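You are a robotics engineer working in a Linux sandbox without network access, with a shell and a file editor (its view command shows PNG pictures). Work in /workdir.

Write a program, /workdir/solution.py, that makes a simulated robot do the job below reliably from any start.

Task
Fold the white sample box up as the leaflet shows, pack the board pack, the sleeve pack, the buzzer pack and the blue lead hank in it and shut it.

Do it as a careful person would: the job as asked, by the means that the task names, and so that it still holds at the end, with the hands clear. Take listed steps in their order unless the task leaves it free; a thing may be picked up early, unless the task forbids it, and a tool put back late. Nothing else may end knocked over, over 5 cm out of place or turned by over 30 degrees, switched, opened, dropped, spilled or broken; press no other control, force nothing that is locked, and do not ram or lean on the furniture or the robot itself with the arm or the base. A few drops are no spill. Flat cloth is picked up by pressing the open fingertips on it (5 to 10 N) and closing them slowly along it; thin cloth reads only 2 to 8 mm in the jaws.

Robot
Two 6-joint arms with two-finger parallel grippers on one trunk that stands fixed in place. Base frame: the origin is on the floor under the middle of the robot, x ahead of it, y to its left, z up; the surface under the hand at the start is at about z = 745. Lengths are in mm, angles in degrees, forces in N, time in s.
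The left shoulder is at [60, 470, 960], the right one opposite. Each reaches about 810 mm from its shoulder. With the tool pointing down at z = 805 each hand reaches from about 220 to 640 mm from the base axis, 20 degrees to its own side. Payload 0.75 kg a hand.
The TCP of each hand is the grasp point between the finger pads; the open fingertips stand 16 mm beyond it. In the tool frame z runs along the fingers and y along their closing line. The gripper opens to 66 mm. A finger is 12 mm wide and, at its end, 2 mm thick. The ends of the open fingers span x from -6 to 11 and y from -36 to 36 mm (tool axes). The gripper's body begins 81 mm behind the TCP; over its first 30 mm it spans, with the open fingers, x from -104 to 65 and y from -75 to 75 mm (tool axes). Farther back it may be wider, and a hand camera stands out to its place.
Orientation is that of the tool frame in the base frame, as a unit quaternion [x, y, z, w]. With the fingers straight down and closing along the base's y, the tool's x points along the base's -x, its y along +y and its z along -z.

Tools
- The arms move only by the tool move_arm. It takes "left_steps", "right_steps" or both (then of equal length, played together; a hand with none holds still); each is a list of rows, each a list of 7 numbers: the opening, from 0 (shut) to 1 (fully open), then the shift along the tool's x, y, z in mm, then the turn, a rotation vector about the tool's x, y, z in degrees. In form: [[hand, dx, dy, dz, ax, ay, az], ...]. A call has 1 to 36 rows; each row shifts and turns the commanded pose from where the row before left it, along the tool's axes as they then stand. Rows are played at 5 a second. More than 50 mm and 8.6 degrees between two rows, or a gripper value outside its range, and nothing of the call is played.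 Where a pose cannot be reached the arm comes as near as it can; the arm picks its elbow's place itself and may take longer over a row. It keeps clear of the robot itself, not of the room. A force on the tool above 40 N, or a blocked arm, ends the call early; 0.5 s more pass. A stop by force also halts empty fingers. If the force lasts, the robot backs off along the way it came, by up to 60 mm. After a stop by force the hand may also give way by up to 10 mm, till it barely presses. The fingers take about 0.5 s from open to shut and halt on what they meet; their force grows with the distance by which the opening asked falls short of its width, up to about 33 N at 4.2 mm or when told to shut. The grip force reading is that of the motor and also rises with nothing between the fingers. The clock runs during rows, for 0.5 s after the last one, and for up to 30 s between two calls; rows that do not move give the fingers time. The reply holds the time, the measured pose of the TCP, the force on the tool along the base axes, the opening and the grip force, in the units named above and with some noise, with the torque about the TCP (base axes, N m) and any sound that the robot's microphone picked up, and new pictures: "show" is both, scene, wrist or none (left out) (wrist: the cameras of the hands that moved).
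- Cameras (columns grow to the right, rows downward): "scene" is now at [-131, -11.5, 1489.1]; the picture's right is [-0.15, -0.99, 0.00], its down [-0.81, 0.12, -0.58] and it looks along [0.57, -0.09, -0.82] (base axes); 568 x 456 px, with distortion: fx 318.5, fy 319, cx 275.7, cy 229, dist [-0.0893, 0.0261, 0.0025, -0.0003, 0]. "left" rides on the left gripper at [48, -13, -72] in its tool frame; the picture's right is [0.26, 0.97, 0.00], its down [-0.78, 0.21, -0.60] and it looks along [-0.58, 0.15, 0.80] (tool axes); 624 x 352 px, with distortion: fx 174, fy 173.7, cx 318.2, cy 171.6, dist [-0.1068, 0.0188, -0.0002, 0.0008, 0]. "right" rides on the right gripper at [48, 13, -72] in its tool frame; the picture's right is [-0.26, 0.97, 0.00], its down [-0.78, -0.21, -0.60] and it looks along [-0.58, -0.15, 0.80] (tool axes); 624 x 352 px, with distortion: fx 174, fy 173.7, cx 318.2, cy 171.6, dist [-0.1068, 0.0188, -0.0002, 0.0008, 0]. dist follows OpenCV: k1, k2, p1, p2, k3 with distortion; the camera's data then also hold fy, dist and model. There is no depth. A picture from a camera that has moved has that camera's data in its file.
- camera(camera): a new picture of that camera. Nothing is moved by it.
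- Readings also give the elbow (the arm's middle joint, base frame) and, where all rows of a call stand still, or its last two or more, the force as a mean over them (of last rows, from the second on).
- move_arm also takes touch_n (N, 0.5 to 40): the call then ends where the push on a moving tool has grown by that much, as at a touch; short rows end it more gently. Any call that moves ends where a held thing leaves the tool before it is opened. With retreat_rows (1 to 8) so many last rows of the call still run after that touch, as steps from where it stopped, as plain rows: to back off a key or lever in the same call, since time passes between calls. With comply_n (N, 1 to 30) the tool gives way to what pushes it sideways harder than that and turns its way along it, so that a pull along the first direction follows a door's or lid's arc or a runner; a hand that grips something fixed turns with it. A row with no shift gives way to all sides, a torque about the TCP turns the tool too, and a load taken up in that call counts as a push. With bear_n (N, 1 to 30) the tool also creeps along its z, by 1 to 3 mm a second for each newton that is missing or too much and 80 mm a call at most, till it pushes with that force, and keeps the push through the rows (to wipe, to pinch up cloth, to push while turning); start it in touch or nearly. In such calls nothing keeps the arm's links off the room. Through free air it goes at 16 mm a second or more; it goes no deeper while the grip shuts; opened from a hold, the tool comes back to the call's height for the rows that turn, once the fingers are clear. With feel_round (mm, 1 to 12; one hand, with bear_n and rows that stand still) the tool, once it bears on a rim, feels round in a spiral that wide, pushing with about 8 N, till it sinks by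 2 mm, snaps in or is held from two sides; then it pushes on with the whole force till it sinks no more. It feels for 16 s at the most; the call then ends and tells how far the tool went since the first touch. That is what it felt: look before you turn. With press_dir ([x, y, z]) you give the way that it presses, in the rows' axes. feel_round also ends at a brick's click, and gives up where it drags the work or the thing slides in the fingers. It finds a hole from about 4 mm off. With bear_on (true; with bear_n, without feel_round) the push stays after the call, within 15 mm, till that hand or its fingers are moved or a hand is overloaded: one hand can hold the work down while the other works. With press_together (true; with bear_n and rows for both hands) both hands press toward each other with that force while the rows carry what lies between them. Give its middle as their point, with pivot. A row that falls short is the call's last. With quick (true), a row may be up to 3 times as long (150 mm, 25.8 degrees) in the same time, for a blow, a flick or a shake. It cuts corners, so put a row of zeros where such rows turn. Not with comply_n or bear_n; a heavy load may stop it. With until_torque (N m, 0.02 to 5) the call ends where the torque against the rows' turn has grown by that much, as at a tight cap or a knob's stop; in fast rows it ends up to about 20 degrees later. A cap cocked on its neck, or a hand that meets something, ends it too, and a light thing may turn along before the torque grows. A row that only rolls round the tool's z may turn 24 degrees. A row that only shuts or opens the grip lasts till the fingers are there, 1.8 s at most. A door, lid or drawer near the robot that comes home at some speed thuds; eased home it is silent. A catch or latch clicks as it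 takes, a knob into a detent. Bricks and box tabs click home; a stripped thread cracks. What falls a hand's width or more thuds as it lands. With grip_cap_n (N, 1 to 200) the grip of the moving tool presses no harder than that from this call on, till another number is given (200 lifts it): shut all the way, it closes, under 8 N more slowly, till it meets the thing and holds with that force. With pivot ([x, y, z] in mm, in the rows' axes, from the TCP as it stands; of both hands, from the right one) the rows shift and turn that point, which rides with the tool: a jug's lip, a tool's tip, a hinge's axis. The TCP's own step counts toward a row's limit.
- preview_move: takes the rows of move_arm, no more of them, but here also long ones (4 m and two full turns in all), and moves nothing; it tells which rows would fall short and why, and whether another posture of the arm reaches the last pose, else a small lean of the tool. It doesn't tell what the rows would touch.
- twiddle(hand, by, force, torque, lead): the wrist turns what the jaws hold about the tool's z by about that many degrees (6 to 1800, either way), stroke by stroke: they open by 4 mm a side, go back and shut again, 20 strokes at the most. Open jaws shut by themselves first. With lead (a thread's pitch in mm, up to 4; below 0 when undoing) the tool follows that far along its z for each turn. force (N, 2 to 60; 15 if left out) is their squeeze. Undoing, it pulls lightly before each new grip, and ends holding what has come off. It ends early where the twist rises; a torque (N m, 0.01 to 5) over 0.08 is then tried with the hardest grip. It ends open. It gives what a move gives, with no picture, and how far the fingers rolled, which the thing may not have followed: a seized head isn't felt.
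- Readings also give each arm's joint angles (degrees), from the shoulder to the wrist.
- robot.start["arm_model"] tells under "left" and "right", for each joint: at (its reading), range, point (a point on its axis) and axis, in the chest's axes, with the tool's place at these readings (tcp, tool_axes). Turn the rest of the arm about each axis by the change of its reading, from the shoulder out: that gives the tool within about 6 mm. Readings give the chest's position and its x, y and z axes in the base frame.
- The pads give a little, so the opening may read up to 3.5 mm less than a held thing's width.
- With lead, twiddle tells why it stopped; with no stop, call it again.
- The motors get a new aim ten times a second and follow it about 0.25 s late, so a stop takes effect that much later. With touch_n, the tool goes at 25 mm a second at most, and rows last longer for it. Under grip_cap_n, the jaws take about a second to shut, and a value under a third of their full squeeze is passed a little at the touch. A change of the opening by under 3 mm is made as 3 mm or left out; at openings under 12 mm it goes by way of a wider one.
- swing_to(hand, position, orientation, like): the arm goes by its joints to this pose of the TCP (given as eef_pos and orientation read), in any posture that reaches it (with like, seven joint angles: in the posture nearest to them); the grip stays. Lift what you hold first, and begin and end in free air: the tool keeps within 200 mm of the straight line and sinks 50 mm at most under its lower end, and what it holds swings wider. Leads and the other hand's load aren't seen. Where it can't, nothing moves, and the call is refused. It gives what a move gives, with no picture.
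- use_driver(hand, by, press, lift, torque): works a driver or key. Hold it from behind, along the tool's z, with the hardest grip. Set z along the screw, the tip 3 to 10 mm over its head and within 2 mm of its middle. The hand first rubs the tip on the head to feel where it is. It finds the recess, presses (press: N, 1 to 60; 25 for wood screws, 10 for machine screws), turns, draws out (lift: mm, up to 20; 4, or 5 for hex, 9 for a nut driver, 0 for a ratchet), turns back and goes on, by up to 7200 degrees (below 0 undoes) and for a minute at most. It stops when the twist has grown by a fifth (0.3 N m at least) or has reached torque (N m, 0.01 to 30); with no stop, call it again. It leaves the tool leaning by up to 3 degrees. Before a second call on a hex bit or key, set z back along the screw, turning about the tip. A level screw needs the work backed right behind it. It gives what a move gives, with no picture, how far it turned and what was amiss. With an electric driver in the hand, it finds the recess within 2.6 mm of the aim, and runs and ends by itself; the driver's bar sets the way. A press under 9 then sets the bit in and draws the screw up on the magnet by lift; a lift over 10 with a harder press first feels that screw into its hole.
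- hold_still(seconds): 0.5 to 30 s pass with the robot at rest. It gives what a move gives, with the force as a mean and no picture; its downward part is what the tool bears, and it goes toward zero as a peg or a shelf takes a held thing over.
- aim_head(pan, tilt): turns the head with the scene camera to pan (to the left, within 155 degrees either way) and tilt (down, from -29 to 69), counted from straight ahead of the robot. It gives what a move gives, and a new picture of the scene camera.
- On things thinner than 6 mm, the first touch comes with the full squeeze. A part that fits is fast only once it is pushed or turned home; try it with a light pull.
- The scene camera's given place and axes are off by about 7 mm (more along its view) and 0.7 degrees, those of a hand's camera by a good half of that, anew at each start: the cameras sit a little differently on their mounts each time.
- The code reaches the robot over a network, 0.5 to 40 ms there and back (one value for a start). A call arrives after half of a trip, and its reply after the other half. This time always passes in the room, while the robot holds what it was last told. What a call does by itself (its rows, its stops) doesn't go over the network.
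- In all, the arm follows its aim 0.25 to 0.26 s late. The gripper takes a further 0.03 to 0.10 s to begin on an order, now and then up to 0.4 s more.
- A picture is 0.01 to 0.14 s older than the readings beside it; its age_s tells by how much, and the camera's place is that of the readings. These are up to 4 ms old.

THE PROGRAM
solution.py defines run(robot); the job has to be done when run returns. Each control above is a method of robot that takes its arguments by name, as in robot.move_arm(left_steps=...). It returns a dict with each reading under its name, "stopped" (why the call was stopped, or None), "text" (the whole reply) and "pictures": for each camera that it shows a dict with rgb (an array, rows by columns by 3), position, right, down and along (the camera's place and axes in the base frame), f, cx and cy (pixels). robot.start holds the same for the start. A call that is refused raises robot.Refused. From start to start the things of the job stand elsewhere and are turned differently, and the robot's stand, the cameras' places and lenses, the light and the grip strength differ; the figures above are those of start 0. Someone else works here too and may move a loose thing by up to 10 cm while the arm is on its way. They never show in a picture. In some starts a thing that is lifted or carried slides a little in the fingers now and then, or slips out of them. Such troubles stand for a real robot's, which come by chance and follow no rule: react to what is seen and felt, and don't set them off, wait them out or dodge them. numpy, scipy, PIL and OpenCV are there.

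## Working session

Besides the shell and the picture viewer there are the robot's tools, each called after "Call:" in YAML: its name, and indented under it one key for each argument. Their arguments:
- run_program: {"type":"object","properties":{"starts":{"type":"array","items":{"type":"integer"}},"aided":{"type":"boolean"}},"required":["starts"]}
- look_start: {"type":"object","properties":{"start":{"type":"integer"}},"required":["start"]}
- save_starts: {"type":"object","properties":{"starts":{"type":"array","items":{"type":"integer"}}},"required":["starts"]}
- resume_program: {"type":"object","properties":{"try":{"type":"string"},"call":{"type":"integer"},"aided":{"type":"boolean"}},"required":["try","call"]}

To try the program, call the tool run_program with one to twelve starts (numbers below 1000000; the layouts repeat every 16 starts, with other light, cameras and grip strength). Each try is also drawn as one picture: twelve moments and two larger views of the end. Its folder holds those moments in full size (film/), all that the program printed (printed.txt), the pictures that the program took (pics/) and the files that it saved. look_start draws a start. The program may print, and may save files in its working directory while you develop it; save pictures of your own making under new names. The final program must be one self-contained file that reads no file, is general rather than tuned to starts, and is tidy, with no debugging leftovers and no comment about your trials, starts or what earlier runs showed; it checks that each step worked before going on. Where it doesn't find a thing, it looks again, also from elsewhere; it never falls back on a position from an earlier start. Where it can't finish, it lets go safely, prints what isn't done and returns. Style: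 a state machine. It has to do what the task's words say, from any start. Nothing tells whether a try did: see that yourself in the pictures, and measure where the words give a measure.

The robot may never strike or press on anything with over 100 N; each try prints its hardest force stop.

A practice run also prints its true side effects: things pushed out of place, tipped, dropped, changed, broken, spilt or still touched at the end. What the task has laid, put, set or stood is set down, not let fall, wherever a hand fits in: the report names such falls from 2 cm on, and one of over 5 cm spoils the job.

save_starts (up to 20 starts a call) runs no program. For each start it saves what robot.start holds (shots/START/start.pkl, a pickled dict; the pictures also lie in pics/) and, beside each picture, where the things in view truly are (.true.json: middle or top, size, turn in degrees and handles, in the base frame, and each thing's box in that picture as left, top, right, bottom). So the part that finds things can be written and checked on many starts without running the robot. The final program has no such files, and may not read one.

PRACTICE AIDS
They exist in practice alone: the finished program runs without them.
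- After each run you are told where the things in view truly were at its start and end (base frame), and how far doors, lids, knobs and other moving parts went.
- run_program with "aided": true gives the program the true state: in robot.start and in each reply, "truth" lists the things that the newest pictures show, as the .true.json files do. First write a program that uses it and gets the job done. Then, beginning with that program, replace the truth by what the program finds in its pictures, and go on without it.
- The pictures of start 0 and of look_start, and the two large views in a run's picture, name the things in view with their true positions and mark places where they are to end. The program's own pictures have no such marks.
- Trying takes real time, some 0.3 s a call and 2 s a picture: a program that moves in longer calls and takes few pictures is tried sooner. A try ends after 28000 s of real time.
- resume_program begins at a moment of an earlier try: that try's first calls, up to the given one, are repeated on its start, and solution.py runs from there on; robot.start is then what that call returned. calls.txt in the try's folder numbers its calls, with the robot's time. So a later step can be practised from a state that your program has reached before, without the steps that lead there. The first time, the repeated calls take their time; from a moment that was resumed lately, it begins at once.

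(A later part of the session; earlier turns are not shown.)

```bash
cd /workdir && cat dev/lg.sh; dev/lg.sh 091_start52402 255 335 190
```

```text
#!/bin/bash
# lg.sh RUN from to [width]
awk -v a=$2 -v b=$3 '{ if (match($0,/^\[[0-9]+\]/)) n=substr($0,2,RLENGTH-2)+0; if (n>=a && n<=b) print }' $(ls -d /workdir/runs/$1* | tail -1)/log.txt | grep -v "peek\|park:\|let_go\|^==" | tr -s ' ' | cut -c1-${4:-140}
[255] bend_flap:1612 l [ 0.1 180.7 180. ] lag [-0.1 -0.4 0.8] o 1.8 F 20 ls=90 rs=90 fw=90 top=78 lid=27 flap=56 lw=92 rw=92
[256] release:1337 l [ -0.2 155.2 228.7] lag [0.2 0.2 1.2] o 29.9 F 21 ls=90 rs=90 fw=90 top=78 lid=26 flap=55 lw=92 rw=92
[257] bend_flap:1616 SEE scene (167, 3) [389.4 31.8 -4.4] err [0.7 1.8 0.3] fw=90/90 top=79/78 bw=37/0 lid=25/26 flap=53/55 rs=90/90 rbe=87/87 rfe=88/90 rw=93/92 ls=89/90 lbe=87/86 lfe=87/90
[259] bring:1341 SEE scene (157, 3) [389.4 31.9 -4.3] err [0.8 2. 0.3] fw=90/90 top=79/78 bw=37/0 lid=25/26 flap=53/55 rs=90/90 rbe=87/87 rfe=88/90 rw=93/92 ls=89/90 lbe=87/86 lfe=87/90 lw=9
[260] carry:949 r [ -3.9 -120.9 22. ] lag [-1.8 -1.1 -0.5] o 8.3 F 18 ls=90 rs=90 fw=90 top=78 lid=26 flap=55 lw?=92 rw=92
[261] bring:1345 SEE scene (205, 2) [379.3 -10.4 -0.2] err [-1.2 1.6 -0.3] fw=90/90 top=79/78 bw=35/0 lid=26/26 flap=53/55 rs=90/90 rbe=88/87 rfe=88/90 rw=93/92 ls=89/90 lbe=87/86 lfe=87/90 
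[262] release:1337 r [-15. -79. 76.3] lag [-0.3 0.2 -0.9] o 30.4 F 7 ls=90 rs=90 fw=90 top=78 lid=26 flap=55 lw?=92 rw=92
[264] seat:1647 r [ -2.4 -25.4 80.2] lag [ 2.4 0.4 -0.2] o 44.5 F 25 ls=90 rs=90 fw=90 top=78 bw=35 lid=26 flap?=55 lw?=92 rw?=92
[265] seat:1647 SEE right (47, 7) [377.7 -12.4 -0.2] err [-2.5 0.6 -0.2] fw=90/90 top=79/78 bw=35/35 lid=26/26 flap=53/55 rs=90/90 rbe=88/87 rfe=88/90 rw=93/92 ls=89/90 lbe=87/86 lfe=87/90 l
[266] seat:1649 r [ -0.5 -68.9 66.5] lag [ 0.5 -1.1 -0.5] o 14.3 F 21 ls=90 rs=90 fw=90 top=78 bw=35 lid=26 flap?=55 lw?=92 rw?=92
[267] seat:1651 r [ -0.6 -72.1 54.9] lag [ 0.6 2.1 -0.9] o 14.3 F 23 ls=90 rs=90 fw=89 top=88 bw=34 lid=26 flap?=55 lw?=92 rw?=92
[269] seat:1654 r [ 0.6 -71.2 64. ] lag [-0.6 1.2 2. ] o 14.3 F 9 ls=90 rs=90 fw=89 top=90 bw=33 lid=25 flap?=55 lw?=92 rw?=92
[270] seat:1651 r [ 1. -73.3 54.3] lag [-1. 3.3 -0.3] o 14.8 F 24 ls=90 rs=90 fw=89 top=92 bw=33 lid=25 flap?=55 lw?=92 rw?=92
[272] seat:1654 r [ 0.9 -72.2 63. ] lag [-0.9 2.2 3. ] o 14.3 F 9 ls=90 rs=90 fw=89 top=92 bw=32 lid=25 flap?=55 lw?=92 rw?=92
[273] seat:1657 r [ 1.3 -71.7 88.4] lag [-1.3 1.7 1.6] o 14.3 F 10 ls=90 rs=90 fw=89 top=92 bw=32 lid?=25 flap?=55 lw?=92 rw=92
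[275] bring:1341 SEE scene (206, 5) [375.9 -17.1 -0.2] err [-2.3 0.9 -0.2] fw=90/89 top=89/92 bw=34/32 lid=21/25 flap=53/55 rs=90/90 rbe=88/87 rfe=88/90 rw=93/92 ls=89/90 lbe=87/86 lfe=87/90
[277] pick:1048 r [ 110.7 -174.1 84.6] lag [-0.2 -0.5 0.3] o 66.0 F 18 ls=90 rs=90 fw=89 top=92 bw=32 lid?=25 flap=55 lw?=92 rw?=92
 board on_table 0.54 at [ 481. -191.] 0 err [-7. -1.] -1 tilt 0 z 755.0
[279] grasp:1025 r [ 106. -172.6 35.4] lag [-0.4 -1. 0.5] o 66.0 F 7 ls=90 rs=90 fw=89 top=92 bw=32 lid?=25 flap=55 lw?=92 rw?=92
[280] grasp:1026 r [ 105.3 -173.2 3.1] lag [ 0.3 -0.4 0.9] o 66.0 F 7 ls=90 rs=90 fw=89 top=92 bw=32 lid?=25 flap=55 lw?=92 rw?=92
[281] grasp:1028 r [ 104.8 -174.7 1.4] lag [0.7 1.1 2.6] o 41.1 F 8 ls=90 rs=90 fw=89 top=92 bw=32 lid?=25 flap=55 lw?=92 rw?=92
[282] hover:1075 r [31.3 27.5 65.2] lag [0.7 2.5 2.7] o 41.1 F 27 ls=90 rs=90 fw=89 top=92 bw=32 lid=25 flap?=55 lw?=92 rw=92
[283] stow:1684 SEE right (83, 16) [400.2 -20.3 -1.4] err [22. -2.3 -1.4] fw=90/89 top=89/92 bw=34/32 lid=21/25 flap=53/55 rs=90/90 rbe=88/87 rfe=88/90 rw=93/92 ls=88/90 lbe=87/86 lfe=87/90 
[284] hover:1075 r [33.1 30.1 69.1] lag [-1.1 -0.1 0.8] o 41.1 F 29 ls=90 rs=90 fw=89 top=92 bw=32 lid=25 flap?=55 lw?=92 rw=92
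[285] stow:1684 SEE right ('FAIL', [(51, 17), (83, 16), (43, 21), (15, 67)]) [400.2 -20.3 -1.4] err [22. -2.3 -1.4] fw=90/89 top=89/92 bw=34/32 lid=21/25 flap=53/55 rs=90/90 rbe=88/87 rfe=88
[286] stow:1684 SEE scene (207, 9) [376.9 -19.9 -0.5] err [-1.3 -1.9 -0.5] fw=90/89 top=89/92 bw=33/32 lid=21/25 flap=53/55 rs=90/90 rbe=88/87 rfe=88/90 rw=92/92 ls=88/90 lbe=87/86 lfe=87/90
[287] hover:1075 r [32.2 28.9 64.2] lag [-0.2 1.1 3.7] o 41.1 F 34 ls=90 rs=90 fw=89 top=92 bw=32 lid=25 flap?=55 lw?=92 rw=92
[288] stow:1684 SEE right (80, 14) [402.2 -20. -1.5] err [24. -2. -1.5] fw=90/89 top=89/92 bw=33/32 lid=21/25 flap=53/55 rs=90/90 rbe=88/87 rfe=88/90 rw=92/92 ls=88/90 lbe=87/86 lfe=87/90 lw
TROUBLE in fill call 288: the box keeps moving [1719, 1688]
[292] hover:1075 r [ 84.2 -168.6 64.1] lag [-0.9 0.7 1.8] o 41.1 F 22 ls=90 rs=90 fw=89 top=92 bw=32 lid?=25 flap=55 lw?=92 rw=92
[293] set_down:1082 r [ 84.6 -169.6 10.1] lag [-1.3 1.7 1.8] o 41.1 F 7 ls=90 rs=90 fw=89 top=92 bw=32 lid?=25 flap=55 lw=92 rw?=92
[294] set_down:1083 r [ 82.8 -167.7 0. ] lag [-0.8 1.6 -0.1] o 41.1 F 9 ls=90 rs=90 fw=89 top=92 bw=32 lid?=25 flap=55 lw=92 rw?=92
[295] set_down:1085 r [ 85.2 -168. 34.2] lag [-1.8 0.2 1.7] o 49.1 F 8 ls=90 rs=90 fw=89 top=92 bw=32 lid?=25 flap=55 lw=92 rw?=92
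[302] step:1805 SEE scene (234, 3) [376.6 -20. -0.4] err [-1.4 -2. -0.4] fw=90/89 top=89/92 bw=32/32 lid=21/25 flap=53/55 rs=90/90 rbe=88/87 rfe=88/90 rw=92/92 ls=88/90 lbe=87/86 lfe=87/90 l
[304] bring:1341 SEE scene (230, 4) [375.9 -19.9 -0.4] err [-2.1 -1.9 -0.4] fw=90/89 top=89/92 bw=32/32 lid=22/25 flap=53/55 rs=90/90 rbe=88/87 rfe=88/90 rw=91/92 ls=89/90 lbe=87/86 lfe=87/9
[306] fallen_in:1702 r [49.9 -8.9 99.2] lag [0.1 3.9 0.8] o 66.0 F 23 ls=90 rs=90 fw=89 top=92 bw=32 lid=25 flap?=55 lw?=92 rw=92
[307] find_inside:972 SEE right (63, 3) [374.7 -20. -0.1] err [-3.5 -2. -0.1] fw=90/89 top=89/92 bw=31/32 lid=21/25 flap=53/55 rs=90/90 rbe=87/87 rfe=88/90 rw=92/92 ls=89/90 lbe=87/86 lfe=87
 board in_box 0.00 NONE [ 254.7 -140. ] 0 err [-232.3 50. ] -1 tilt 0 z 755.0
[308] fallen_in:1702 r [-17.7 -5.4 99.3] lag [-2.3 0.4 0.7] o 66.0 F 26 ls=90 rs=90 fw=89 top=92 bw=32 lid=25 flap?=55 lw=92 rw?=92
[309] find_inside:972 SEE right (95, 24) [375.5 -18. -0.3] err [-2.7 -0. -0.3] fw=90/89 top=89/92 bw=31/32 lid=21/25 flap=53/55 rs=90/90 rbe=87/87 rfe=88/90 rw=92/92 ls=89/90 lbe=87/86 lfe=8
 board in_box 0.00 NONE [306.5 -48. ] 45 err [-180.5 142. ] 44 tilt 0 z 755.0
[310] pick:1048 r [ 107.2 -172.9 86. ] lag [-0.8 1.6 -1. ] o 66.0 F 14 ls=90 rs=90 fw=89 top=92 bw=32 lid?=25 flap=55 lw?=92 rw?=92
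 board on_table 0.57 at [ 480.5 -190.5] 0 err [-6.5 -0.5] -1 tilt 0 z 755.0
[312] grasp:1025 r [ 106.4 -173.6 34.4] lag [-0.5 1.7 1.5] o 66.0 F 5 ls=90 rs=90 fw=89 top=92 bw=32 lid?=25 flap=55 lw=92 rw?=92
[313] grasp:1026 r [ 108. -172.5 4.9] lag [-2. 0.7 -1. ] o 66.0 F 7 ls=90 rs=90 fw=89 top=92 bw=32 lid?=25 flap=55 lw=92 rw?=92
[314] grasp:1028 r [ 107.1 -171.7 3.6] lag [-1.2 -0.1 0.3] o 41.1 F 14 ls=90 rs=90 fw=89 top=92 bw=32 lid?=25 flap=55 lw=92 rw?=92
[315] hover:1075 r [30.5 30.6 67.1] lag [ 1.5 -0.6 0.8] o 41.1 F 33 ls=90 rs=90 fw=89 top=92 bw=32 lid=25 flap?=55 lw?=92 rw=92
[316] stow:1684 SEE right (77, 13) [397.8 -19.8 -1.6] err [19.6 -1.8 -1.6] fw=90/89 top=89/92 bw=31/32 lid=21/25 flap=53/55 rs=90/90 rbe=88/87 rfe=88/90 rw=92/92 ls=89/90 lbe=87/86 lfe=87/90
[317] hover:1075 r [32.6 31.5 70.3] lag [-0.6 -1.5 -0.5] o 41.1 F 17 ls=90 rs=90 fw=89 top=92 bw=32 lid=25 flap?=55 lw?=92 rw=92
[318] stow:1684 SEE right ('FAIL', [(56, 17), (77, 13), (46, 18), (34, 89)]) [397.8 -19.8 -1.6] err [19.6 -1.8 -1.6] fw=90/89 top=89/92 bw=31/32 lid=21/25 flap=53/55 rs=90/90 rbe=88/87 rfe=8
[319] stow:1684 SEE scene (204, 9) [376.6 -20. -0.5] err [-1.6 -2. -0.5] fw=90/89 top=89/92 bw=31/32 lid=22/25 flap=53/55 rs=89/90 rbe=88/87 rfe=88/90 rw=91/92 ls=89/90 lbe=87/86 lfe=87/90 l
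[320] hover:1075 r [32.9 28.9 67.5] lag [-0.9 1.1 0.4] o 41.1 F 34 ls=90 rs=90 fw=89 top=92 bw=32 lid=25 flap?=55 lw?=92 rw=92
[321] stow:1684 SEE right (84, 13) [402.8 -18.6 -0.3] err [24.6 -0.6 -0.3] fw=90/89 top=89/92 bw=31/32 lid=22/25 flap=53/55 rs=90/90 rbe=88/87 rfe=88/90 rw=91/92 ls=89/90 lbe=87/86 lfe=87/90
TROUBLE in fill call 321: the box keeps moving [1719, 1688]
[325] hover:1075 r [ 78.8 -170.7 66.5] lag [ 0.4 -0.3 -0.6] o 41.1 F 23 ls=90 rs=90 fw=89 top=92 bw=32 lid?=25 flap=55 lw?=92 rw=92
[326] set_down:1082 r [ 80. -171.3 13.4] lag [-0.8 0.3 -1.5] o 41.1 F 7 ls=90 rs=90 fw=89 top=92 bw=32 lid?=25 flap=55 lw=92 rw?=92
[327] set_down:1083 r [ 78.2 -170. 0.1] lag [ 0.2 -0.6 -0.2] o 41.1 F 9 ls=90 rs=90 fw=89 top=92 bw=32 lid?=25 flap=55 lw=92 rw?=92
[328] set_down:1085 r [ 77.9 -169.4 35. ] lag [ 1.3 -1.5 0.9] o 49.1 F 9 ls=90 rs=90 fw=89 top=92 bw=32 lid?=25 flap=55 lw?=92 rw=92
[335] step:1805 SEE scene (221, 3) [376.3 -19.9 -0.5] err [-1.7 -1.9 -0.5] fw=90/89 top=89/92 bw=31/32 lid=22/25 flap=53/55 rs=89/90 rbe=88/87 rfe=88/90 rw=91/92 ls=89/90 lbe=87/86 lfe=87/90
```

```bash
cd /workdir && grep -h "stow:.* SEE" runs/09[01]_*/log.txt runs/089_*/log.txt | tr -s ' ' | sed -E 's/ fw=.*//' | awk '{ $1=""; print }' | cut -c1-110 | head -100
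```

```text
 stow:1684 SEE right ('FAIL', [(189, 3), (0, 47), (0, 0)]) [374.7 -15.5 -0.5] err [3.1 3.7 0.5]
 stow:1684 SEE scene (183, 9) [374.6 -15.9 -0.8] err [3. 3.3 0.3]
 stow:1684 SEE right ('FAIL', [(77, 27), (0, 19), (0, 33), (0, 0)]) [374.6 -15.9 -0.8] err [3. 3.7 0.3]
 stow:1684 SEE scene (188, 4) [374.8 -16. -0.7] err [3.2 3.7 0.4]
 stow:1684 SEE right (51, 10) [385.5 -13. -0.7] err [12.9 5. 0.6]
 stow:1684 SEE right (97, 1) [374.7 -13. -0.7] err [2.1 6.2 1. ]
 stow:1684 SEE right (74, 16) [377.2 -13.8 -0.5] err [ 4.4 -4.6 0. ]
 stow:1684 SEE right (101, 4) [376. -13.6 -0.5] err [ 3.2 -4.6 0.1]
 stow:1684 SEE right (68, 16) [377.4 -14.3 0.6] err [ 4.8 -5.1 0.9]
 stow:1684 SEE right (76, 7) [375. -13.9 -0.6] err [ 2.4 -4.1 -0.3]
 stow:1684 SEE right (66, 14) [376.6 -15.5 0.2] err [-1.6 -0.5 0.2]
 stow:1684 SEE right (97, 9) [375.7 -14.9 0. ] err [-2.5 0.1 0. ]
 stow:1684 SEE right (66, 6) [378.5 -14.9 0.4] err [0.3 0.1 0.4]
 stow:1684 SEE right (91, 13) [374. -14.4 0.2] err [-4.2 0.6 0.2]
 stow:1684 SEE right (67, 19) [408. -18.3 -0.6] err [-2.8 1.7 0.1]
 stow:1684 SEE right (94, 0) [407.7 -18.8 -0.8] err [-3.1 1.2 -0.1]
 stow:1684 SEE right (45, 10) [418.5 -19.1 -0.8] err [7.7 1.5 0.1]
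 stow:1684 SEE right (86, 6) [407.8 -20. -0.9] err [-2.8 1.2 0.2]
 stow:1684 SEE right (79, 14) [384.1 -11.6 -0.2] err [10. -0.9 -0.1]
 stow:1684 SEE right (126, 8) [376.9 -11.6 -0. ] err [ 1.8 -1.6 -0. ]
 stow:1684 SEE right (63, 7) [380.8 -11.5 0.5] err [ 6.4 -1.3 0.8]
 stow:1684 SEE right (96, 1) [376.5 -11.9 -0.5] err [ 2.1 -1.1 -0.2]
 stow:1684 SEE right (54, 15) [379.5 -14.2 -0.3] err [ 0.3 -1.2 -0.3]
 stow:1684 SEE right (100, 6) [379.6 -13.3 -0.2] err [ 0.8 -0.3 -0.2]
 stow:1684 SEE right (53, 8) [382. -13. 0.2] err [3.4 0. 0.4]
 stow:1684 SEE right (94, 2) [378.5 -13. -0.4] err [ 0.3 0. -0.4]
 stow:1684 SEE right (82, 14) [376. -15. -0.9] err [2.6 0.4 0.2]
 stow:1684 SEE right (91, 9) [377.9 -14.8 -0.3] err [4.5 0.4 0.7]
 stow:1684 SEE right (65, 9) [380.5 -11.7 0.6] err [ 6.9 -0.3 1.6]
 stow:1684 SEE right (89, 2) [376.7 -11.3 -0.9] err [3.1 0.1 0.1]
 stow:1684 SEE right (69, 16) [374. -15.2 -0.5] err [-0.8 -2.2 -0.5]
 stow:1684 SEE right (108, 8) [374.9 -14.5 -0.3] err [-0.2 -1.5 -0.3]
 stow:1684 SEE right (63, 10) [379.7 -14.4 -0.8] err [ 4.5 -1.4 -0.8]
 stow:1684 SEE right (83, 2) [375.3 -16.6 -0.8] err [-0.1 -1.4 -0.4]
 stow:1684 SEE right (83, 16) [400.2 -20.3 -1.4] err [22. -2.3 -1.4]
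 stow:1684 SEE right ('FAIL', [(51, 17), (83, 16), (43, 21), (15, 67)]) [400.2 -20.3 -1.4] err [22. -2.3 -1.4]
 stow:1684 SEE scene (207, 9) [376.9 -19.9 -0.5] err [-1.3 -1.9 -0.5]
 stow:1684 SEE right (80, 14) [402.2 -20. -1.5] err [24. -2. -1.5]
 stow:1684 SEE right (77, 13) [397.8 -19.8 -1.6] err [19.6 -1.8 -1.6]
 stow:1684 SEE right ('FAIL', [(56, 17), (77, 13), (46, 18), (34, 89)]) [397.8 -19.8 -1.6] err [19.6 -1.8 -1.6
 stow:1684 SEE scene (204, 9) [376.6 -20. -0.5] err [-1.6 -2. -0.5]
 stow:1684 SEE right (84, 13) [402.8 -18.6 -0.3] err [24.6 -0.6 -0.3]
 stow:1684 SEE right (71, 17) [376.5 -17.8 -0.1] err [-1.7 0.2 -0.1]
 stow:1684 SEE right (76, 3) [375.2 -18.3 -0.3] err [-3. -0.3 -0.3]
 stow:1684 SEE right (53, 6) [382. -18.1 0.1] err [ 3.6 -0.1 -0.1]
 stow:1684 SEE right (83, 13) [375. -16.3 -0.3] err [-3.2 -0.3 -0.3]
 stow:1684 SEE right (82, 16) [375.4 -13.7 -1. ] err [ 5.2 0.3 -0.3]
 stow:1684 SEE right (107, 4) [376.2 -13.8 -0.9] err [ 6.2 -0.6 -0. ]
 stow:1684 SEE right (70, 14) [375. -14.2 -0.2] err [5.4 0.8 0.3]
 stow:1684 SEE right (93, 2) [374.4 -14. -0.6] err [ 4.8 1. -0.1]
 stow:1684 SEE right (91, 15) [376. -13.3 -0.7] err [ 2.4 -1.9 -0.4]
 stow:1684 SEE right (107, 16) [378.1 -11.8 0.6] err [ 4.3 -1.8 0.6]
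 stow:1684 SEE right (65, 12) [377. -11.3 -0.5] err [ 3.2 -1.3 -0.5]
 stow:1684 SEE right (95, 2) [375.5 -11.4 -0.6] err [ 1.9 -1.4 -0.4]
 stow:1684 SEE right ('FAIL', [(54, 5), (186, 4), (53, 18), (51, 65)]) [375.9 -14. -0.5] err [-2.3 -1.4 -0.7]
 stow:1684 SEE scene (158, 2) [375.7 -14.7 -0.6] err [-2.5 -2.1 -0.8]
 stow:1684 SEE right (94, 8) [377.8 -18.3 0.6] err [ 0.4 -3.2 0.1]
 stow:1684 SEE right (66, 10) [382.6 -19.3 1.2] err [ 5.8 -3.1 1. ]
 stow:1684 SEE right (95, 9) [374.8 -20.2 -0.6] err [-1.8 -3.2 -0.8]
 stow:1684 SEE right (87, 15) [376.6 -15.9 -0.4] err [ 0.2 -1.1 0.6]
 stow:1684 SEE right (114, 8) [378.1 -15.5 0.2] err [ 1.8 -1.1 1.2]
 stow:1684 SEE right (79, 13) [377.7 -14.7 -0.4] err [ 0.9 -0.9 0.5]
 stow:1684 SEE right (92, 5) [376.6 -15.5 -0.7] err [ 0. -0.5 0.6]
 stow:1677 SEE right (79, 14) [378.9 -13.3 -0.4] err [0.7 0.7 0.3]
 stow:1677 SEE right (103, 4) [380.4 -12.5 -0.2] err [1.5 0.5 0.5]
 stow:1677 SEE right (40, 11) [379.1 -13.2 -0.1] err [0.5 1.2 0.3]
 stow:1677 SEE right (90, 8) [379.7 -10.7 0.1] err [0.9 1.7 0.6]
 stow:1677 SEE right ('FAIL', [(185, 1), (188, 2), (2, 42), (0, 0)]) [374.8 -15.5 -0.5] err [3.2 3.7 0.5]
 stow:1677 SEE scene (192, 9) [374.8 -16. -0.7] err [3.2 3.2 0.4]
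 stow:1677 SEE right (84, 12) [384.7 -14.3 -0.5] err [ 9.9 -0.9 -0.4]
 stow:1677 SEE right (98, 6) [378. -13.3 -0.2] err [ 2.6 -0.5 0.1]
 stow:1677 SEE right (92, 2) [374.2 -15.6 -0.6] err [-1. -1.6 -0.6]
 stow:1677 SEE right (95, 2) [378. -15.8 -0.3] err [ 2.6 -1.2 0. ]
 stow:1677 SEE right (80, 16) [407.4 -11.5 -0.7] err [2. 2.7 0.3]
 stow:1677 SEE right (118, 0) [406.9 -11.4 -0.6] err [1.5 3.4 0.4]
 stow:1677 SEE right (64, 13) [406.7 -10.4 -0.7] err [2.9 2.6 1.4]
 stow:1677 SEE right (89, 6) [405.5 -9.2 -1.4] err [1.9 3. 0.3]
 stow:1677 SEE right (86, 17) [377. -14.9 -0.9] err [4.4 0.9 0.2]
 stow:1677 SEE right (117, 7) [377.9 -14.3 -0.7] err [5.1 0.7 0. ]
 stow:1677 SEE right (77, 13) [376.9 -13.7 -0.8] err [4.5 1.5 0.3]
 stow:1677 SEE right (98, 2) [377. -14.3 -1. ] err [4.6 0.9 0. ]
 stow:1677 SEE right (88, 16) [378. -13.6 -1.1] err [-1.2 4.6 0.4]
 stow:1677 SEE right (90, 13) [377. -13.6 -0.9] err [-2.2 4.2 0.7]
 stow:1677 SEE right (60, 5) [386.8 -11. 0.5] err [5.4 4.2 2.2]
 stow:1677 SEE right (91, 4) [378.5 -11.7 -1.2] err [-2.1 4.3 0.7]
```

```bash
cd /workdir && cat src/b_model.py
```

```text
# ---------------------------------------------------------------- the box

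CARD = 3.0


def both_halves(half):
    half = np.array(half, float)
    return np.r_[half, half[::-1] * [-1, 1]]


def make_panels():
    """name: (parent, point of the crease, its axis, outline), on the flat blank.

    The blank's origin is the middle of its floor, its x points to the right side, its y to the lid.
    """
    panels = {
        'floor': (None, None, None, both_halves([(86.5, -79), (86.5, 79)])),
        'front': ('floor', (0, -79), -EX, both_halves([(86.7, -130.2), (86.7, -79)])),
        'top': ('front', (0, -130.2), -EX, both_halves([(84.2, -136.9), (84.2, -130.2)])),
        'inner': ('top', (0, -136.9), -EX, both_halves(
            [(30, -187.5), (31, -190.5), (64, -190.5), (65, -187.5), (81.5, -187.5), (84.2, -136.9)])),
        'back': ('floor', (0, 79), EX, both_halves([(86.7, 79), (86.7, 130.2)])),
        'lid': ('back', (0, 130.2), EX, both_halves([(82, 130.2), (82, 278.2)])),
        'flap': ('lid', (0, 278.2), EX, both_halves([(77, 278.2), (66, 320.4)])),
    }
    side = np.array([(86.5, -75.8), (138, -75.8), (138, 75.8), (86.5, 75.8)])
    wing = np.array([(82, 136.3), (91, 138.3), (99, 143.4), (107, 152), (116, 165.5), (125, 183), (125, 254.8),
                     (82, 271.5)])
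    for s, name in ((1, 'right'), (-1, 'left')):
        panels[name + ' side'] = ('floor', (86.5 * s, 0), -s * EY, (side * [s, 1])[::s])
        for e, end, far in ((1, 'back', 134.3), (-1, 'front', 136.6)):
            ear = np.array([(90, 75.8), (136, 75.8), (136, far - 20.3), (126, far), (90, far)])
            panels[f'{name} {end} ear'] = (name + ' side', (0, 75.8 * e), e * EX, (ear * [s, e])[::s * e])
        panels[name + ' wing'] = ('lid', (82 * s, 0), -s * EY, (wing * [s, 1])[::s])
    return panels


PANELS = make_panels()
NUMBER = {name: k for k, name in enumerate(PANELS)}
CREASES = list(PANELS)[1:]


def outline_points(step=4.0):
    """Points along all panels' outlines: panel number, place, and the way the outline runs there."""
    rows = []
    for k, panel in enumerate(PANELS.values()):
        for a, b in zip(panel[3], np.roll(panel[3], -1, 0)):
            n = max(1, int(norm(b - a) / step))
            rows += [(k, *(a + (b - a) * (i + 0.5) / n), *unit(b - a), norm(b - a)) for i in range(n)]
    rows = np.array(rows)
    zero = np.zeros(len(rows))
    return rows[:, 0].astype(int), np.c_[rows[:, 1:3], zero], np.c_[rows[:, 3:5], zero], rows[:, 5] > 6


def blank_map():
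    """The flat blank in cells of half a millimetre, each with its panel's number or -1."""
    cells = np.full((1100, 600), -1, np.int16)
    for k, panel in enumerate(PANELS.values()):
        cv2.fillPoly(cells, [np.round(2 * (panel[3] + BLANK_ORIGIN)).astype(np.int32)], k)
    return cells


RIM_PANEL, RIM, RIM_WAY, RIM_LONG = outline_points()
BLANK_ORIGIN = V(150, 200)
BLANK = blank_map()


def panel_frames(place, angles):
    """For each panel the R and t that take its middle plane from the flat blank into the base frame."""
    R, t = [turn(V(place[4], place[5], 0)) @ rz(place[2])], [V(place[0], place[1], TABLE + CARD / 2 + place[3])]
    for name, angle in zip(CREASES, angles):
        parent, point, axis, _ = PANELS[name]
        k, Q, c = NUMBER[parent], turn(axis * angle), V(*point, 0)
        R.append(R[k] @ Q)
        t.append(t[k] + R[k] @ (c - Q @ c))
    return np.array(R), np.array(t)


def first_hit(R, t, eye, rays):
    """The number of the panel that each ray from an eye meets first, or -1."""
    start, way = np.einsum('kj,kji->ki', eye - t, R)[:, None], rays @ R
    depth = (np.sign(start[..., 2]) * CARD / 2 - start[..., 2]) / (way[..., 2] + 1e-12)
    cell = 2 * (start[..., :2] + depth[..., None] * way[..., :2] + BLANK_ORIGIN)
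    u, v = np.moveaxis(np.round(cell.clip(0, (599, 1099))).astype(int), -1, 0)
    hit = (BLANK[v, u] == np.arange(len(R))[:, None]) & (depth > 0)
    return np.where(hit.any(0), np.where(hit, depth, np.inf).argmin(0), -1)


# ---------------------------------------------------------------- pictures

def grid(low, high, cell, height=0.0):
    xs, ys = np.arange(low[0], high[0], cell), np.arange(low[1], high[1], cell)
    return np.stack(np.meshgrid(xs, ys, [TABLE + height], indexing='ij'), -1)[:, :, 0]


def cast(eye, points, height=0.0):
    """Where the lines from an eye through points meet a level plane."""
    d = points - eye
    return (eye + d * (TABLE + height - eye[2]) / np.minimum(d[:, 2:], -10))[:, :2]


class View:
    """A picture, with the camera's pose as the robot reads it. Colours are relative to the table's."""

    def __init__(self, name, picture, q=None):
        self.name, self.q = name, q
        self.rgb = np.asarray(picture['rgb'])
        self.height, self.width = self.rgb.shape[:2]
        self.place = V(*picture['position'])
        u, _, vt = np.linalg.svd(np.c_[picture['right'], picture['down'], picture['along']])
        self.axes = u @ vt
        self.focal = V(picture['f'], picture.get('fy', picture['f']))
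        self.centre = V(picture['cx'], picture['cy'])
        self.dist = V(*picture.get('dist', np.zeros(5)))
        self.image = cv2.GaussianBlur(self.rgb.astype(np.float32), (0, 0), 0.7)
        c = self.sample((self.place, self.axes), grid((280, -300), (560, 560), 8)).reshape(-1, 3)
        brown = c[(tint(c) < -0.22) & (c[:, 1] > 50)]
        self.image /= np.median(brown, 0) if len(brown) > 30 else V(160, 130, 95)

    def project(self, pose, points):
        c = (points - pose[0]) @ pose[1]
        z = np.maximum(c[..., 2], 0.3 * np.hypot(c[..., 0], c[..., 1]) + 1e-6)
        x, y = c[..., 0] / z, c[..., 1] / z
        k1, k2, p1, p2, k3 = self.dist
        r2 = x * x + y * y
        g = 1 + r2 * (k1 + r2 * (k2 + r2 * k3))
        u = x * g + 2 * p1 * x * y + p2 * (r2 + 2 * x * x)
        v = y * g + p1 * (r2 + 2 * y * y) + 2 * p2 * x * y
        return np.stack([u, v], -1) * self.focal + self.centre

    def sees(self, pose, points):
        uv, d = self.project(pose, points), points - pose[0]
        return ((uv > 3).all(-1) & (uv < [self.width - 4, self.height - 4]).all(-1)
                & (d @ pose[1][:, 2] > 0.42 * norm(d, axis=-1)))

    def colours(self, uv):
        return np.stack([map_coordinates(self.image[..., k], [uv[..., 1], uv[..., 0]], order=1, mode='nearest')
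                         for k in range(3)], -1)

    def sample(self, pose, points):
        """The colours at points in space; black where they are out of view."""
        return self.colours(self.project(pose, points)) * self.sees(pose, points)[..., None]


def ramp(value, start, full):
    return np.clip((value - start) / (full - start), 0, 1).astype(np.float32)


def tint(c):
    return np.log((c[..., 2] + 0.05) / (c[..., 0] + 0.05))


def whiteness(c):
    return c[..., 2] - 0.8 * c[..., 0]


def is_table(c):
    return (np.abs(tint(c)) < 0.18) & (c[..., 1] > 0.45) & (c[..., 0] < 1.18 * c[..., 1])


def is_card(c):
    return (tint(c) > 0.2) & (c[..., 1] > 0.9)


def correlate(image, kernel):
    return cv2.filter2D(image, -1, kernel.astype(np.float32), borderType=cv2.BORDER_CONSTANT)


# ---------------------------------------------------------------- what is known of arms, cameras and box

CAMERAS = 'scene', 'left', 'right'

# The table's near and right edges; the foot and the right end of the leaflet that stands at its back.
Table = namedtuple('Table', 'near right foot end')

# A normal points from light to dark, and is a pixel long or a millimetre, whichever is more.
Contour = namedtuple('Contour', 'pick face uv normal shade')


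class Fit(namedtuple('Fit', 'x cov good bad')):
    """A belief after a view, and how many points of the box's outline bear it out or belie it."""

    @property
    def merit(self):
        return self.good - 1.5 * self.bad

    @property
    def sound(self):
        return self.good >= 30 and self.bad < 0.3 * self.good


class Belief:
    """A Gaussian over the joints' reading errors, the cameras' mounts, the box's place and its creases.

    It is refined by fitting the box's outline to pictures.
    """

    def __init__(self):
        spreads = {'box': [30, 30, rad(10), 0.3, 1e-4, 1e-4], 'creases': [1e-4] * len(CREASES),
                   'scene mount': [6] * 3 + [rad(0.7)] * 3}
        for hand in SIDE:
            spreads[hand + ' joints'] = rad([1, 0.6, 0.6, 3, 1.5, 2])
            spreads[hand + ' mount'] = [3.5] * 3 + [rad(0.35)] * 3
        for camera in CAMERAS:
            spreads[camera + ' glare'] = [0.3]
            spreads[camera + ' jitter'] = V(0.4, 0.4, 0.4, *rad([0.1] * 3))
        self.at, n = {}, 0
        for key, s in spreads.items():
            self.at[key] = np.arange(n, n + len(s))
            n += len(s)
        self.at['place'] = self.at['box'][:3]
        self.spreads, self.table = spreads, Table(-1e6, -1e6, 1e6, 1e6)
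        self.x, self.creep, self.cov = np.zeros(n), np.zeros(n), np.zeros((n, n))
        self.forget()

    def __getitem__(self, key):
        return self.x[self.at[key]]

    def suppose(self, index, value, spread):
        """Forget some entries and start them anew."""
        self.x[index] = value
        self.cov[index, :] = self.cov[:, index] = 0
        self.cov[index, index] = np.square(spread)

    def forget(self):
        """Start anew, with no more than a rough idea of where the flat blank lies."""
        self.calibrated = False
        for key, spread in self.spreads.items():
            self.suppose(self.at[key], self[key] if key == 'box' else 0, spread)

    def loosen(self, mm):
        """Allow for the box having moved by about this much, and for its free creases having crept."""
        self.creep[self.at['place']] = mm, mm, mm / 150
        self.cov += np.diag(self.creep ** 2)

    def freeze(self):
        """Take the arms' and cameras' errors as known. What is left of them is put down to each picture's jitter."""
        self.calibrated = True
        for key in self.at:
            if key.endswith(('joints', 'mount')):
                self.suppose(self.at[key], self[key], 1e-4)

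    def crease(self, name):
        return self.at['creases'][CREASES.index(name)]

    def angle(self, name):
        return deg(self.x[self.crease(name)])

    def bend(self, name, angle, spread=0.005):
        self.suppose(self.crease(name), rad(angle), rad(spread))
        self.creep[self.crease(name)] = rad(spread) / 3

    def bent(self, angles):
        """A guess with other angles at some creases."""
        x = self.x.copy()
        for name, angle in angles.items():
            x[self.crease(name)] = rad(angle)
        return x

    def frames(self, x=None):
        x = self.x if x is None else x
        return panel_frames(x[self.at['box']], x[self.at['creases']])

    def camera(self, view, x=None):
        """Where a view's camera truly was."""
        x = self.x if x is None else x
        p, R = view.place, view.axes
        if view.q is not None:
            p0, R0 = forward(view.name, view.q)
            p1, R1 = forward(view.name, view.q + x[self.at[view.name + ' joints']])
            p, R = p1 + R1 @ R0.T @ (p - p0), R1 @ R0.T @ R
        m = x[self.at[view.name + ' mount']] + x[self.at[view.name + ' jitter']]
        return p + R @ m[:3], R @ turn(m[3:])

    def rim(self, x=None, pick=slice(None), face=1):
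        """Outline points on the panels' inner (1) or outer (-1) face."""
        (R, t), k = self.frames(x), RIM_PANEL[pick]
        return np.einsum('nij,nj->ni', R[k], RIM[pick] + np.multiply.outer(face, EZ * CARD / 2)) + t[k]

    @staticmethod
    def fill(outlines, shape):
        mask = np.zeros(shape, np.uint8)
        for k in range(len(PANELS)):
            cv2.fillPoly(mask, [np.round(outlines[RIM_PANEL == k].clip(-3000, 3000) * 8).astype(np.int32)], 1, shift=3)
        return cv2.morphologyEx(mask, cv2.MORPH_CLOSE, np.ones((5, 5), np.uint8))

    def shadow(self, view, height=0.0):
        """The box's outlines, cast from a view's camera on a level plane."""
        return cast(self.camera(view)[0], self.rim(), height)

    def cover(self, view, points, margin):
        """Where on a level grid of points the box shows in a view."""
        cell = points[1, 0, 0] - points[0, 0, 0]
        outlines = (self.shadow(view, points[0, 0, 2] - TABLE) - points[0, 0, :2]) / cell
        size = int(margin / cell) * 2 + 1
        return cv2.dilate(self.fill(outlines[:, ::-1], points.shape[:2]), np.ones((size, size), np.uint8))

    def contour(self, view, x):
        """The outline points at which a view should show lit card beside the table or a shaded wall."""
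        pose, (R, t) = self.camera(view, x), self.frames(x)
        faces = np.sign(np.einsum('ki,ki->k', R[:, :, 2], pose[0] - t))
        lit = np.append((faces > 0) | (faces * R[:, 2, 2] > 0.35), False)
        face = faces[RIM_PANEL]
        points = self.rim(x, face=face)
        pick = np.flatnonzero(RIM_LONG & view.sees(pose, points))
        face, points, k = face[pick], points[pick], RIM_PANEL[pick]
        rays, way = points - pose[0], np.einsum('nij,nj->ni', R[k], RIM_WAY[pick])
        out = np.cross(rays, way) * face[:, None]
        pixel = rays @ pose[1][:, 2] / view.focal[0]
        out *= (np.maximum(pixel, 1) / (norm(out, axis=1) + 1e-9))[:, None]
        own, inner, near, far = (first_hit(R, t, pose[0], rays + steps * out) for steps in (-0.7, -2.5, 2.5, 5))
        behind, open_air = cast(pose[0], points)[:, 0], (near < 0) & (far < 0)
        keep = ((own == k) & (lit[inner] == lit[k]) & (lit[near] != lit[k]) & (lit[far] != lit[k])
                & (~open_air | (behind < self.table.foot - 4)))
        cut_shows = (np.cross(way, R[k, :, 2]) * rays).sum(1) < 0
        face = np.where(~lit[k] & cut_shows, -face, face)[keep]
        points = self.rim(x, pick[keep], face)
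        uv = view.project(pose, points)
        along = view.project(pose, points + 0.5 * way[keep]) - uv
        length = (faces * np.where(lit[:-1], 1, -1))[k[keep]] / np.minimum(pixel[keep], 1)
        normal = np.c_[-along[:, 1], along[:, 0]] * (length / (norm(along, axis=1) + 1e-9))[:, None]
        return Contour(pick[keep], face, uv, normal, (~open_air | (behind < self.table.near + 4))[keep])

    def slopes(self, view, x, free, contour):
        """How far each contour point moves along its normal with each free entry."""
        def pixels(y):
            uv = view.project(self.camera(view, y), self.rim(y, contour.pick, contour.face))
            return (uv * contour.normal).sum(1) / (contour.normal ** 2).sum(1) + y[self.at[view.name + ' glare'][0]]
        base, J = pixels(x), np.zeros((len(contour.pick), len(x)))
        for i in free:
            y = x.copy()
            y[i] += 1e-4
            J[:, i] = (pixels(y) - base) / 1e-4
        return J

    @staticmethod
    def find_edges(view, contour, reach):
        """Along each normal, how far off the step from lit card to table or shade lies, and whether there is one."""
        s = np.arange(-reach - 3.5, reach + 3.6, 0.5)
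        c = view.colours(contour.uv[:, None] + s[None, :, None] * contour.normal[:, None])
        step = whiteness(c[:, 5:-9]) - whiteness(c[:, 9:-5])
        inside, outside = c[:, :-14], c[:, 14:]
        browner = (tint(outside) < np.minimum(0.3, tint(inside) - 0.15)) & (outside[..., 1] > 0.12)
        greyer = contour.shade[:, None] & (outside[..., 1] > 0.65) & (outside[..., 1] < 0.8 * inside[..., 1])
        fits = (browner | greyer) & (tint(inside) > 0.1) & (inside[..., 1] > 0.6)
        score = step * fits / (1 + (s[7:-7] / (reach + 1)) ** 2)
        i, k = np.arange(len(c)), score.argmax(1).clip(1, step.shape[1] - 2)
        a, b, d = step[i, k - 1], step[i, k], step[i, k + 1]
        found = (score[i, k] > 0.06) & (b >= a) & (b >= d)
        return s[k + 7] + 0.25 * (a - d) / np.minimum(a - 2 * b + d, -1e-9), found

    def fit(self, view, guess=None, reaches=(16, 16, 8, 8, 4, 4, 2.5, 2.5)):
        """The belief after a view, starting from its own mean or from another guess."""
        x = mean = self.x if guess is None else guess
        fit = Fit(x, self.cov, 0, 0)
        keys = ['box', 'creases'] + [k for k in self.at if k.startswith(view.name)]
        free = [i for k in keys for i in self.at[k] if self.cov[i, i] > 1e-7]
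        prior = np.linalg.inv(self.cov)
        for reach in reaches:
            contour = self.contour(view, x)
            if len(contour.pick) < 5:
                break
            off, found = self.find_edges(view, contour, reach)
            off = off - x[self.at[view.name + ' glare'][0]]
            J = self.slopes(view, x, free, contour)
            scale, dx = max(0.5, reach / 5), np.zeros(len(x))
            for _ in range(5):
                w = found / (1 + ((off - J @ dx) / scale) ** 2) ** (2 if reach < 5 else 1) / (2 * scale) ** 2
                cov = np.linalg.inv(prior + J.T @ (J * w[:, None]))
                dx = cov @ (J.T @ (w * off) + prior @ (mean - x))
            x = x + dx
            good = found & (np.abs(off - J @ dx) < 1.2)
            inside, outside = (view.colours(contour.uv + steps * contour.normal) for steps in (-2, 3))
            bad = (is_table(inside) | is_card(outside)) & ~contour.shade
            fit = Fit(x, cov, int(good.sum()), int((bad & ~good).sum()))
        return fit

    def best_fit(self, view, guesses):
        """The best of the fits from several guesses at the creases; the first stands unless clearly beaten."""
        fits = [self.fit(view, self.bent(guess)) for guess in guesses]
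        return max(fits, key=lambda fit: fit.merit + max(12, fit.good / 8) * (fit is fits[0]))

    def search(self, view, turns, cell=4.0):
        """The box's place, turned by one of `turns`, where the view shows its shape best."""
        points = grid((150, -400), (720, 720), cell)
        c = view.sample(self.camera(view), points)
        white = ramp(whiteness(c), 0.3, 0.6) * (c[..., 1] > 0.8) - is_table(c)
        outlines, half, best = self.shadow(view) - self['place'][:2], int(380 / cell), (-np.inf,)
        for angle in turns:
            inside = self.fill((outlines @ rz(angle)[:2, :2].T / cell + half)[:, ::-1], (2 * half + 1,) * 2)
            band = np.ones((11, 11), np.uint8)
            score = correlate(white, 2.0 * inside - cv2.dilate(inside, band) - 0.8 * cv2.erode(inside, band))
            best = max(best, (score.max(), *points.reshape(-1, 3)[score.argmax(), :2], angle))
        return V(best[1], best[2], wrap(self['place'][2] + best[3]))

    def adopt(self, fit):
        self.x, self.cov = fit.x.copy(), (fit.cov + fit.cov.T) / 2
        for camera in CAMERAS:
            key = camera + ' jitter'
            self.suppose(self.at[key], 0, self.spreads[key] * (2.5 if self.calibrated and camera in SIDE else 1))


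# ---------------------------------------------------------------- the table and the packs

Pack = namedtuple('Pack', 'name length width height labelled')
Spot = namedtuple('Spot', 'point yaw')
BOARD, SLEEVE, BUZZER, HANK = PACKS = (
    Pack('board pack', 66, 42, 20, True), Pack('sleeve pack', 56, 40, 18, True),
    Pack('buzzer pack', 58, 36, 18, True), Pack('blue lead hank', 66, 36, 20, False))


def span(pack, yaw):
    """How far a turned pack extends along x and y."""
    return np.abs(rz(yaw)[:2, :2]) @ (pack.length, pack.width)


def colour_on_table(pack, c):
    """How like a pack's own colour (pink, black, orange or blue) some colours are."""
    r, g, b = np.moveaxis(np.log(c + 0.05), -1, 0)
    return {BOARD: ramp(r + 0.7 * b - 1.7 * g, 0.08, 0.3) * ramp(b - g, -0.1, 0.1),
            SLEEVE: ramp(c[..., 0], 0.8, 0.45) * ramp(b - r, 0.05, 0.2),
            BUZZER: ramp(r - b, 0.12, 0.45),
            HANK: ramp(b - r, 0.15, 0.9) * ramp(c[..., 0], 1.15, 0.8) * ramp(c[..., 2], 0.45, 0.8)}[pack]


def colour_on_card(pack, c, floor):
    """The same in the box's shade, judged against colours from its floor."""
    low, high = np.percentile(floor[:, 1], [55, 85])
    white = np.median(floor[(floor[:, 1] >= low) & (floor[:, 1] <= high)], 0)
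    r, g, b = np.moveaxis(np.log((c + 0.03) / (white + 0.03)), -1, 0)
    return {BOARD: ramp(r + 0.7 * b - 1.7 * g, 0.15, 0.45) * ramp(b - g, -0.1, 0.1),
            SLEEVE: ramp(g, -0.4, -1) * ramp(np.abs(r - b), 0.5, 0.25),
            BUZZER: ramp(r - b, 0.4, 1) * ramp(g - b, 0, 0.3),
            HANK: ramp(b - r, 0.15, 0.6)}[pack] * (c[..., 1] > 0)


def stencils(pack, cell, blur):
    """For each yaw, the weights that average over a pack's face, over its rim, and over a wider band round its face."""
    reach = np.arange(-int(52 / cell), int(52 / cell) + 1) * cell
    x, y = np.meshgrid(reach, reach, indexing='ij')
    for yaw in rad(np.arange(0, 180, 3 * cell)):
        out = np.maximum(np.abs(x * np.cos(yaw) + y * np.sin(yaw)) - pack.length / 2,
                         np.abs(y * np.cos(yaw) - x * np.sin(yaw)) - pack.width / 2)
        face = ramp(out, cell / 2 - 2.5, -cell / 2 - 2.5)
        rim, band = (ramp(out, end + cell / 2, end - cell / 2) - face for end in (blur, 8))
        yield face / face.sum(), rim / rim.sum(), band / band.sum()


def best_spot(scores, least, points, base, taken):
    """The best of the scores for each yaw and point, away from points that are taken; None if it is too low."""
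    for point in taken:
        scores = scores * (norm(points[..., :2] - point[:2], axis=-1) > 33)
    k, i, j = np.unravel_index(scores.argmax(), scores.shape)
    return Spot(V(*points[i, j, :2], TABLE + base), np.pi * k / len(scores)) if scores[k, i, j] > least else None


def find_on_table(belief, view, pack, low, high, cell, taken=(), trust=0.0):
    """Where a pack shows best on the table between two corners: a white label in a coloured rim, or a blue patch.

    `trust` is how much a label counts whose rim does not show its colour.
    """
    points = grid(V(*low) - 50, V(*high) + 50, cell, pack.height * (1 if pack.labelled else 0.7))
    c = view.sample(belief.camera(view), points)
    colour, white = colour_on_table(pack, c), ramp(c[..., 1], 1.05, 1.45)
    shapes, rims = [], []
    for face, rim, band in stencils(pack, cell, 2):
        shapes.append(correlate(white, face - rim) if pack.labelled else correlate(colour, face - band))
        rims.append(correlate(colour, band - face) if pack.labelled else np.ones_like(colour))
    peaks = shapes == cv2.dilate(np.max(shapes, 0), np.ones((int(15 / cell) * 2 + 1,) * 2, np.uint8))
    allowed = (((points[..., :2] >= low) & (points[..., :2] <= high)).all(-1) & (belief.cover(view, points, 10) == 0)
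               & ((points[..., 0] < belief.table.foot) | (points[..., 1] < belief.table.end - 35)))
    coloured = np.maximum(trust, ramp(np.array(rims), 0, 0.2) ** 0.5)
    return best_spot(shapes * coloured * peaks * allowed, 0.2, points, 0, taken)


def find_in_box(belief, view, pack, taken=(), cell=1.5):
    """Where a pack shows best on the box's floor: a thin coloured rim, or a blue patch."""
    pose, middle = belief.camera(view), belief['place'][:2]
    points = grid(middle - 120, middle + 120, cell, CARD + pack.height * (1 if pack.labelled else 0.7))
    floor = view.sample(pose, grid(middle - 65, middle + 65, 4, CARD)).reshape(-1, 3)
    colour = colour_on_card(pack, view.sample(pose, points), floor)
    thin = cv2.morphologyEx(colour, cv2.MORPH_TOPHAT, np.ones((int(14 / cell),) * 2, np.uint8))
    scores = [correlate(thin, rim - face) if pack.labelled else correlate(colour, face - band)
              for face, rim, band in stencils(pack, cell, 0.5)]
    return best_spot(scores * (np.abs(points[..., :2] - middle) < 70).all(-1), 0.28, points, CARD, taken)


def find_table(belief, view, cell=4.0):
    """The table's edges, and where the leaflet stands behind the blank."""
    points = grid((150, -600), (900, 560), cell)
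    c, card = view.sample(belief.camera(view), points), belief.cover(view, points, 8)
    _, parts = cv2.connectedComponents(cv2.morphologyEx(is_table(c) | card, cv2.MORPH_OPEN, np.ones((3, 3), np.uint8)))
    top = parts == np.bincount(parts[card > 0]).argmax()
    x, y = np.where(top, points[..., 0], np.nan), np.where(top, points[..., 1], np.nan)
    xs, ys = points[:, 0, 0], points[0, :, 1]
    near = np.median(np.fmin.reduce(x[:, (ys > -250) & (ys < 300)], 0, initial=xs[-1]))
    right = np.median(np.fmin.reduce(y[(xs > near + 20) & (xs < near + 250)], 1, initial=0))
    foot = np.percentile(np.fmax.reduce(x[:, (ys > 0) & (ys < 450)], 0, initial=xs[0]), 20)
    leaflet = is_card(c[np.abs(xs - min(foot + 110, 850)) < 40]).mean(0) > 0.7
    return Table(near, right, foot, ys[leaflet].min(initial=300))
```

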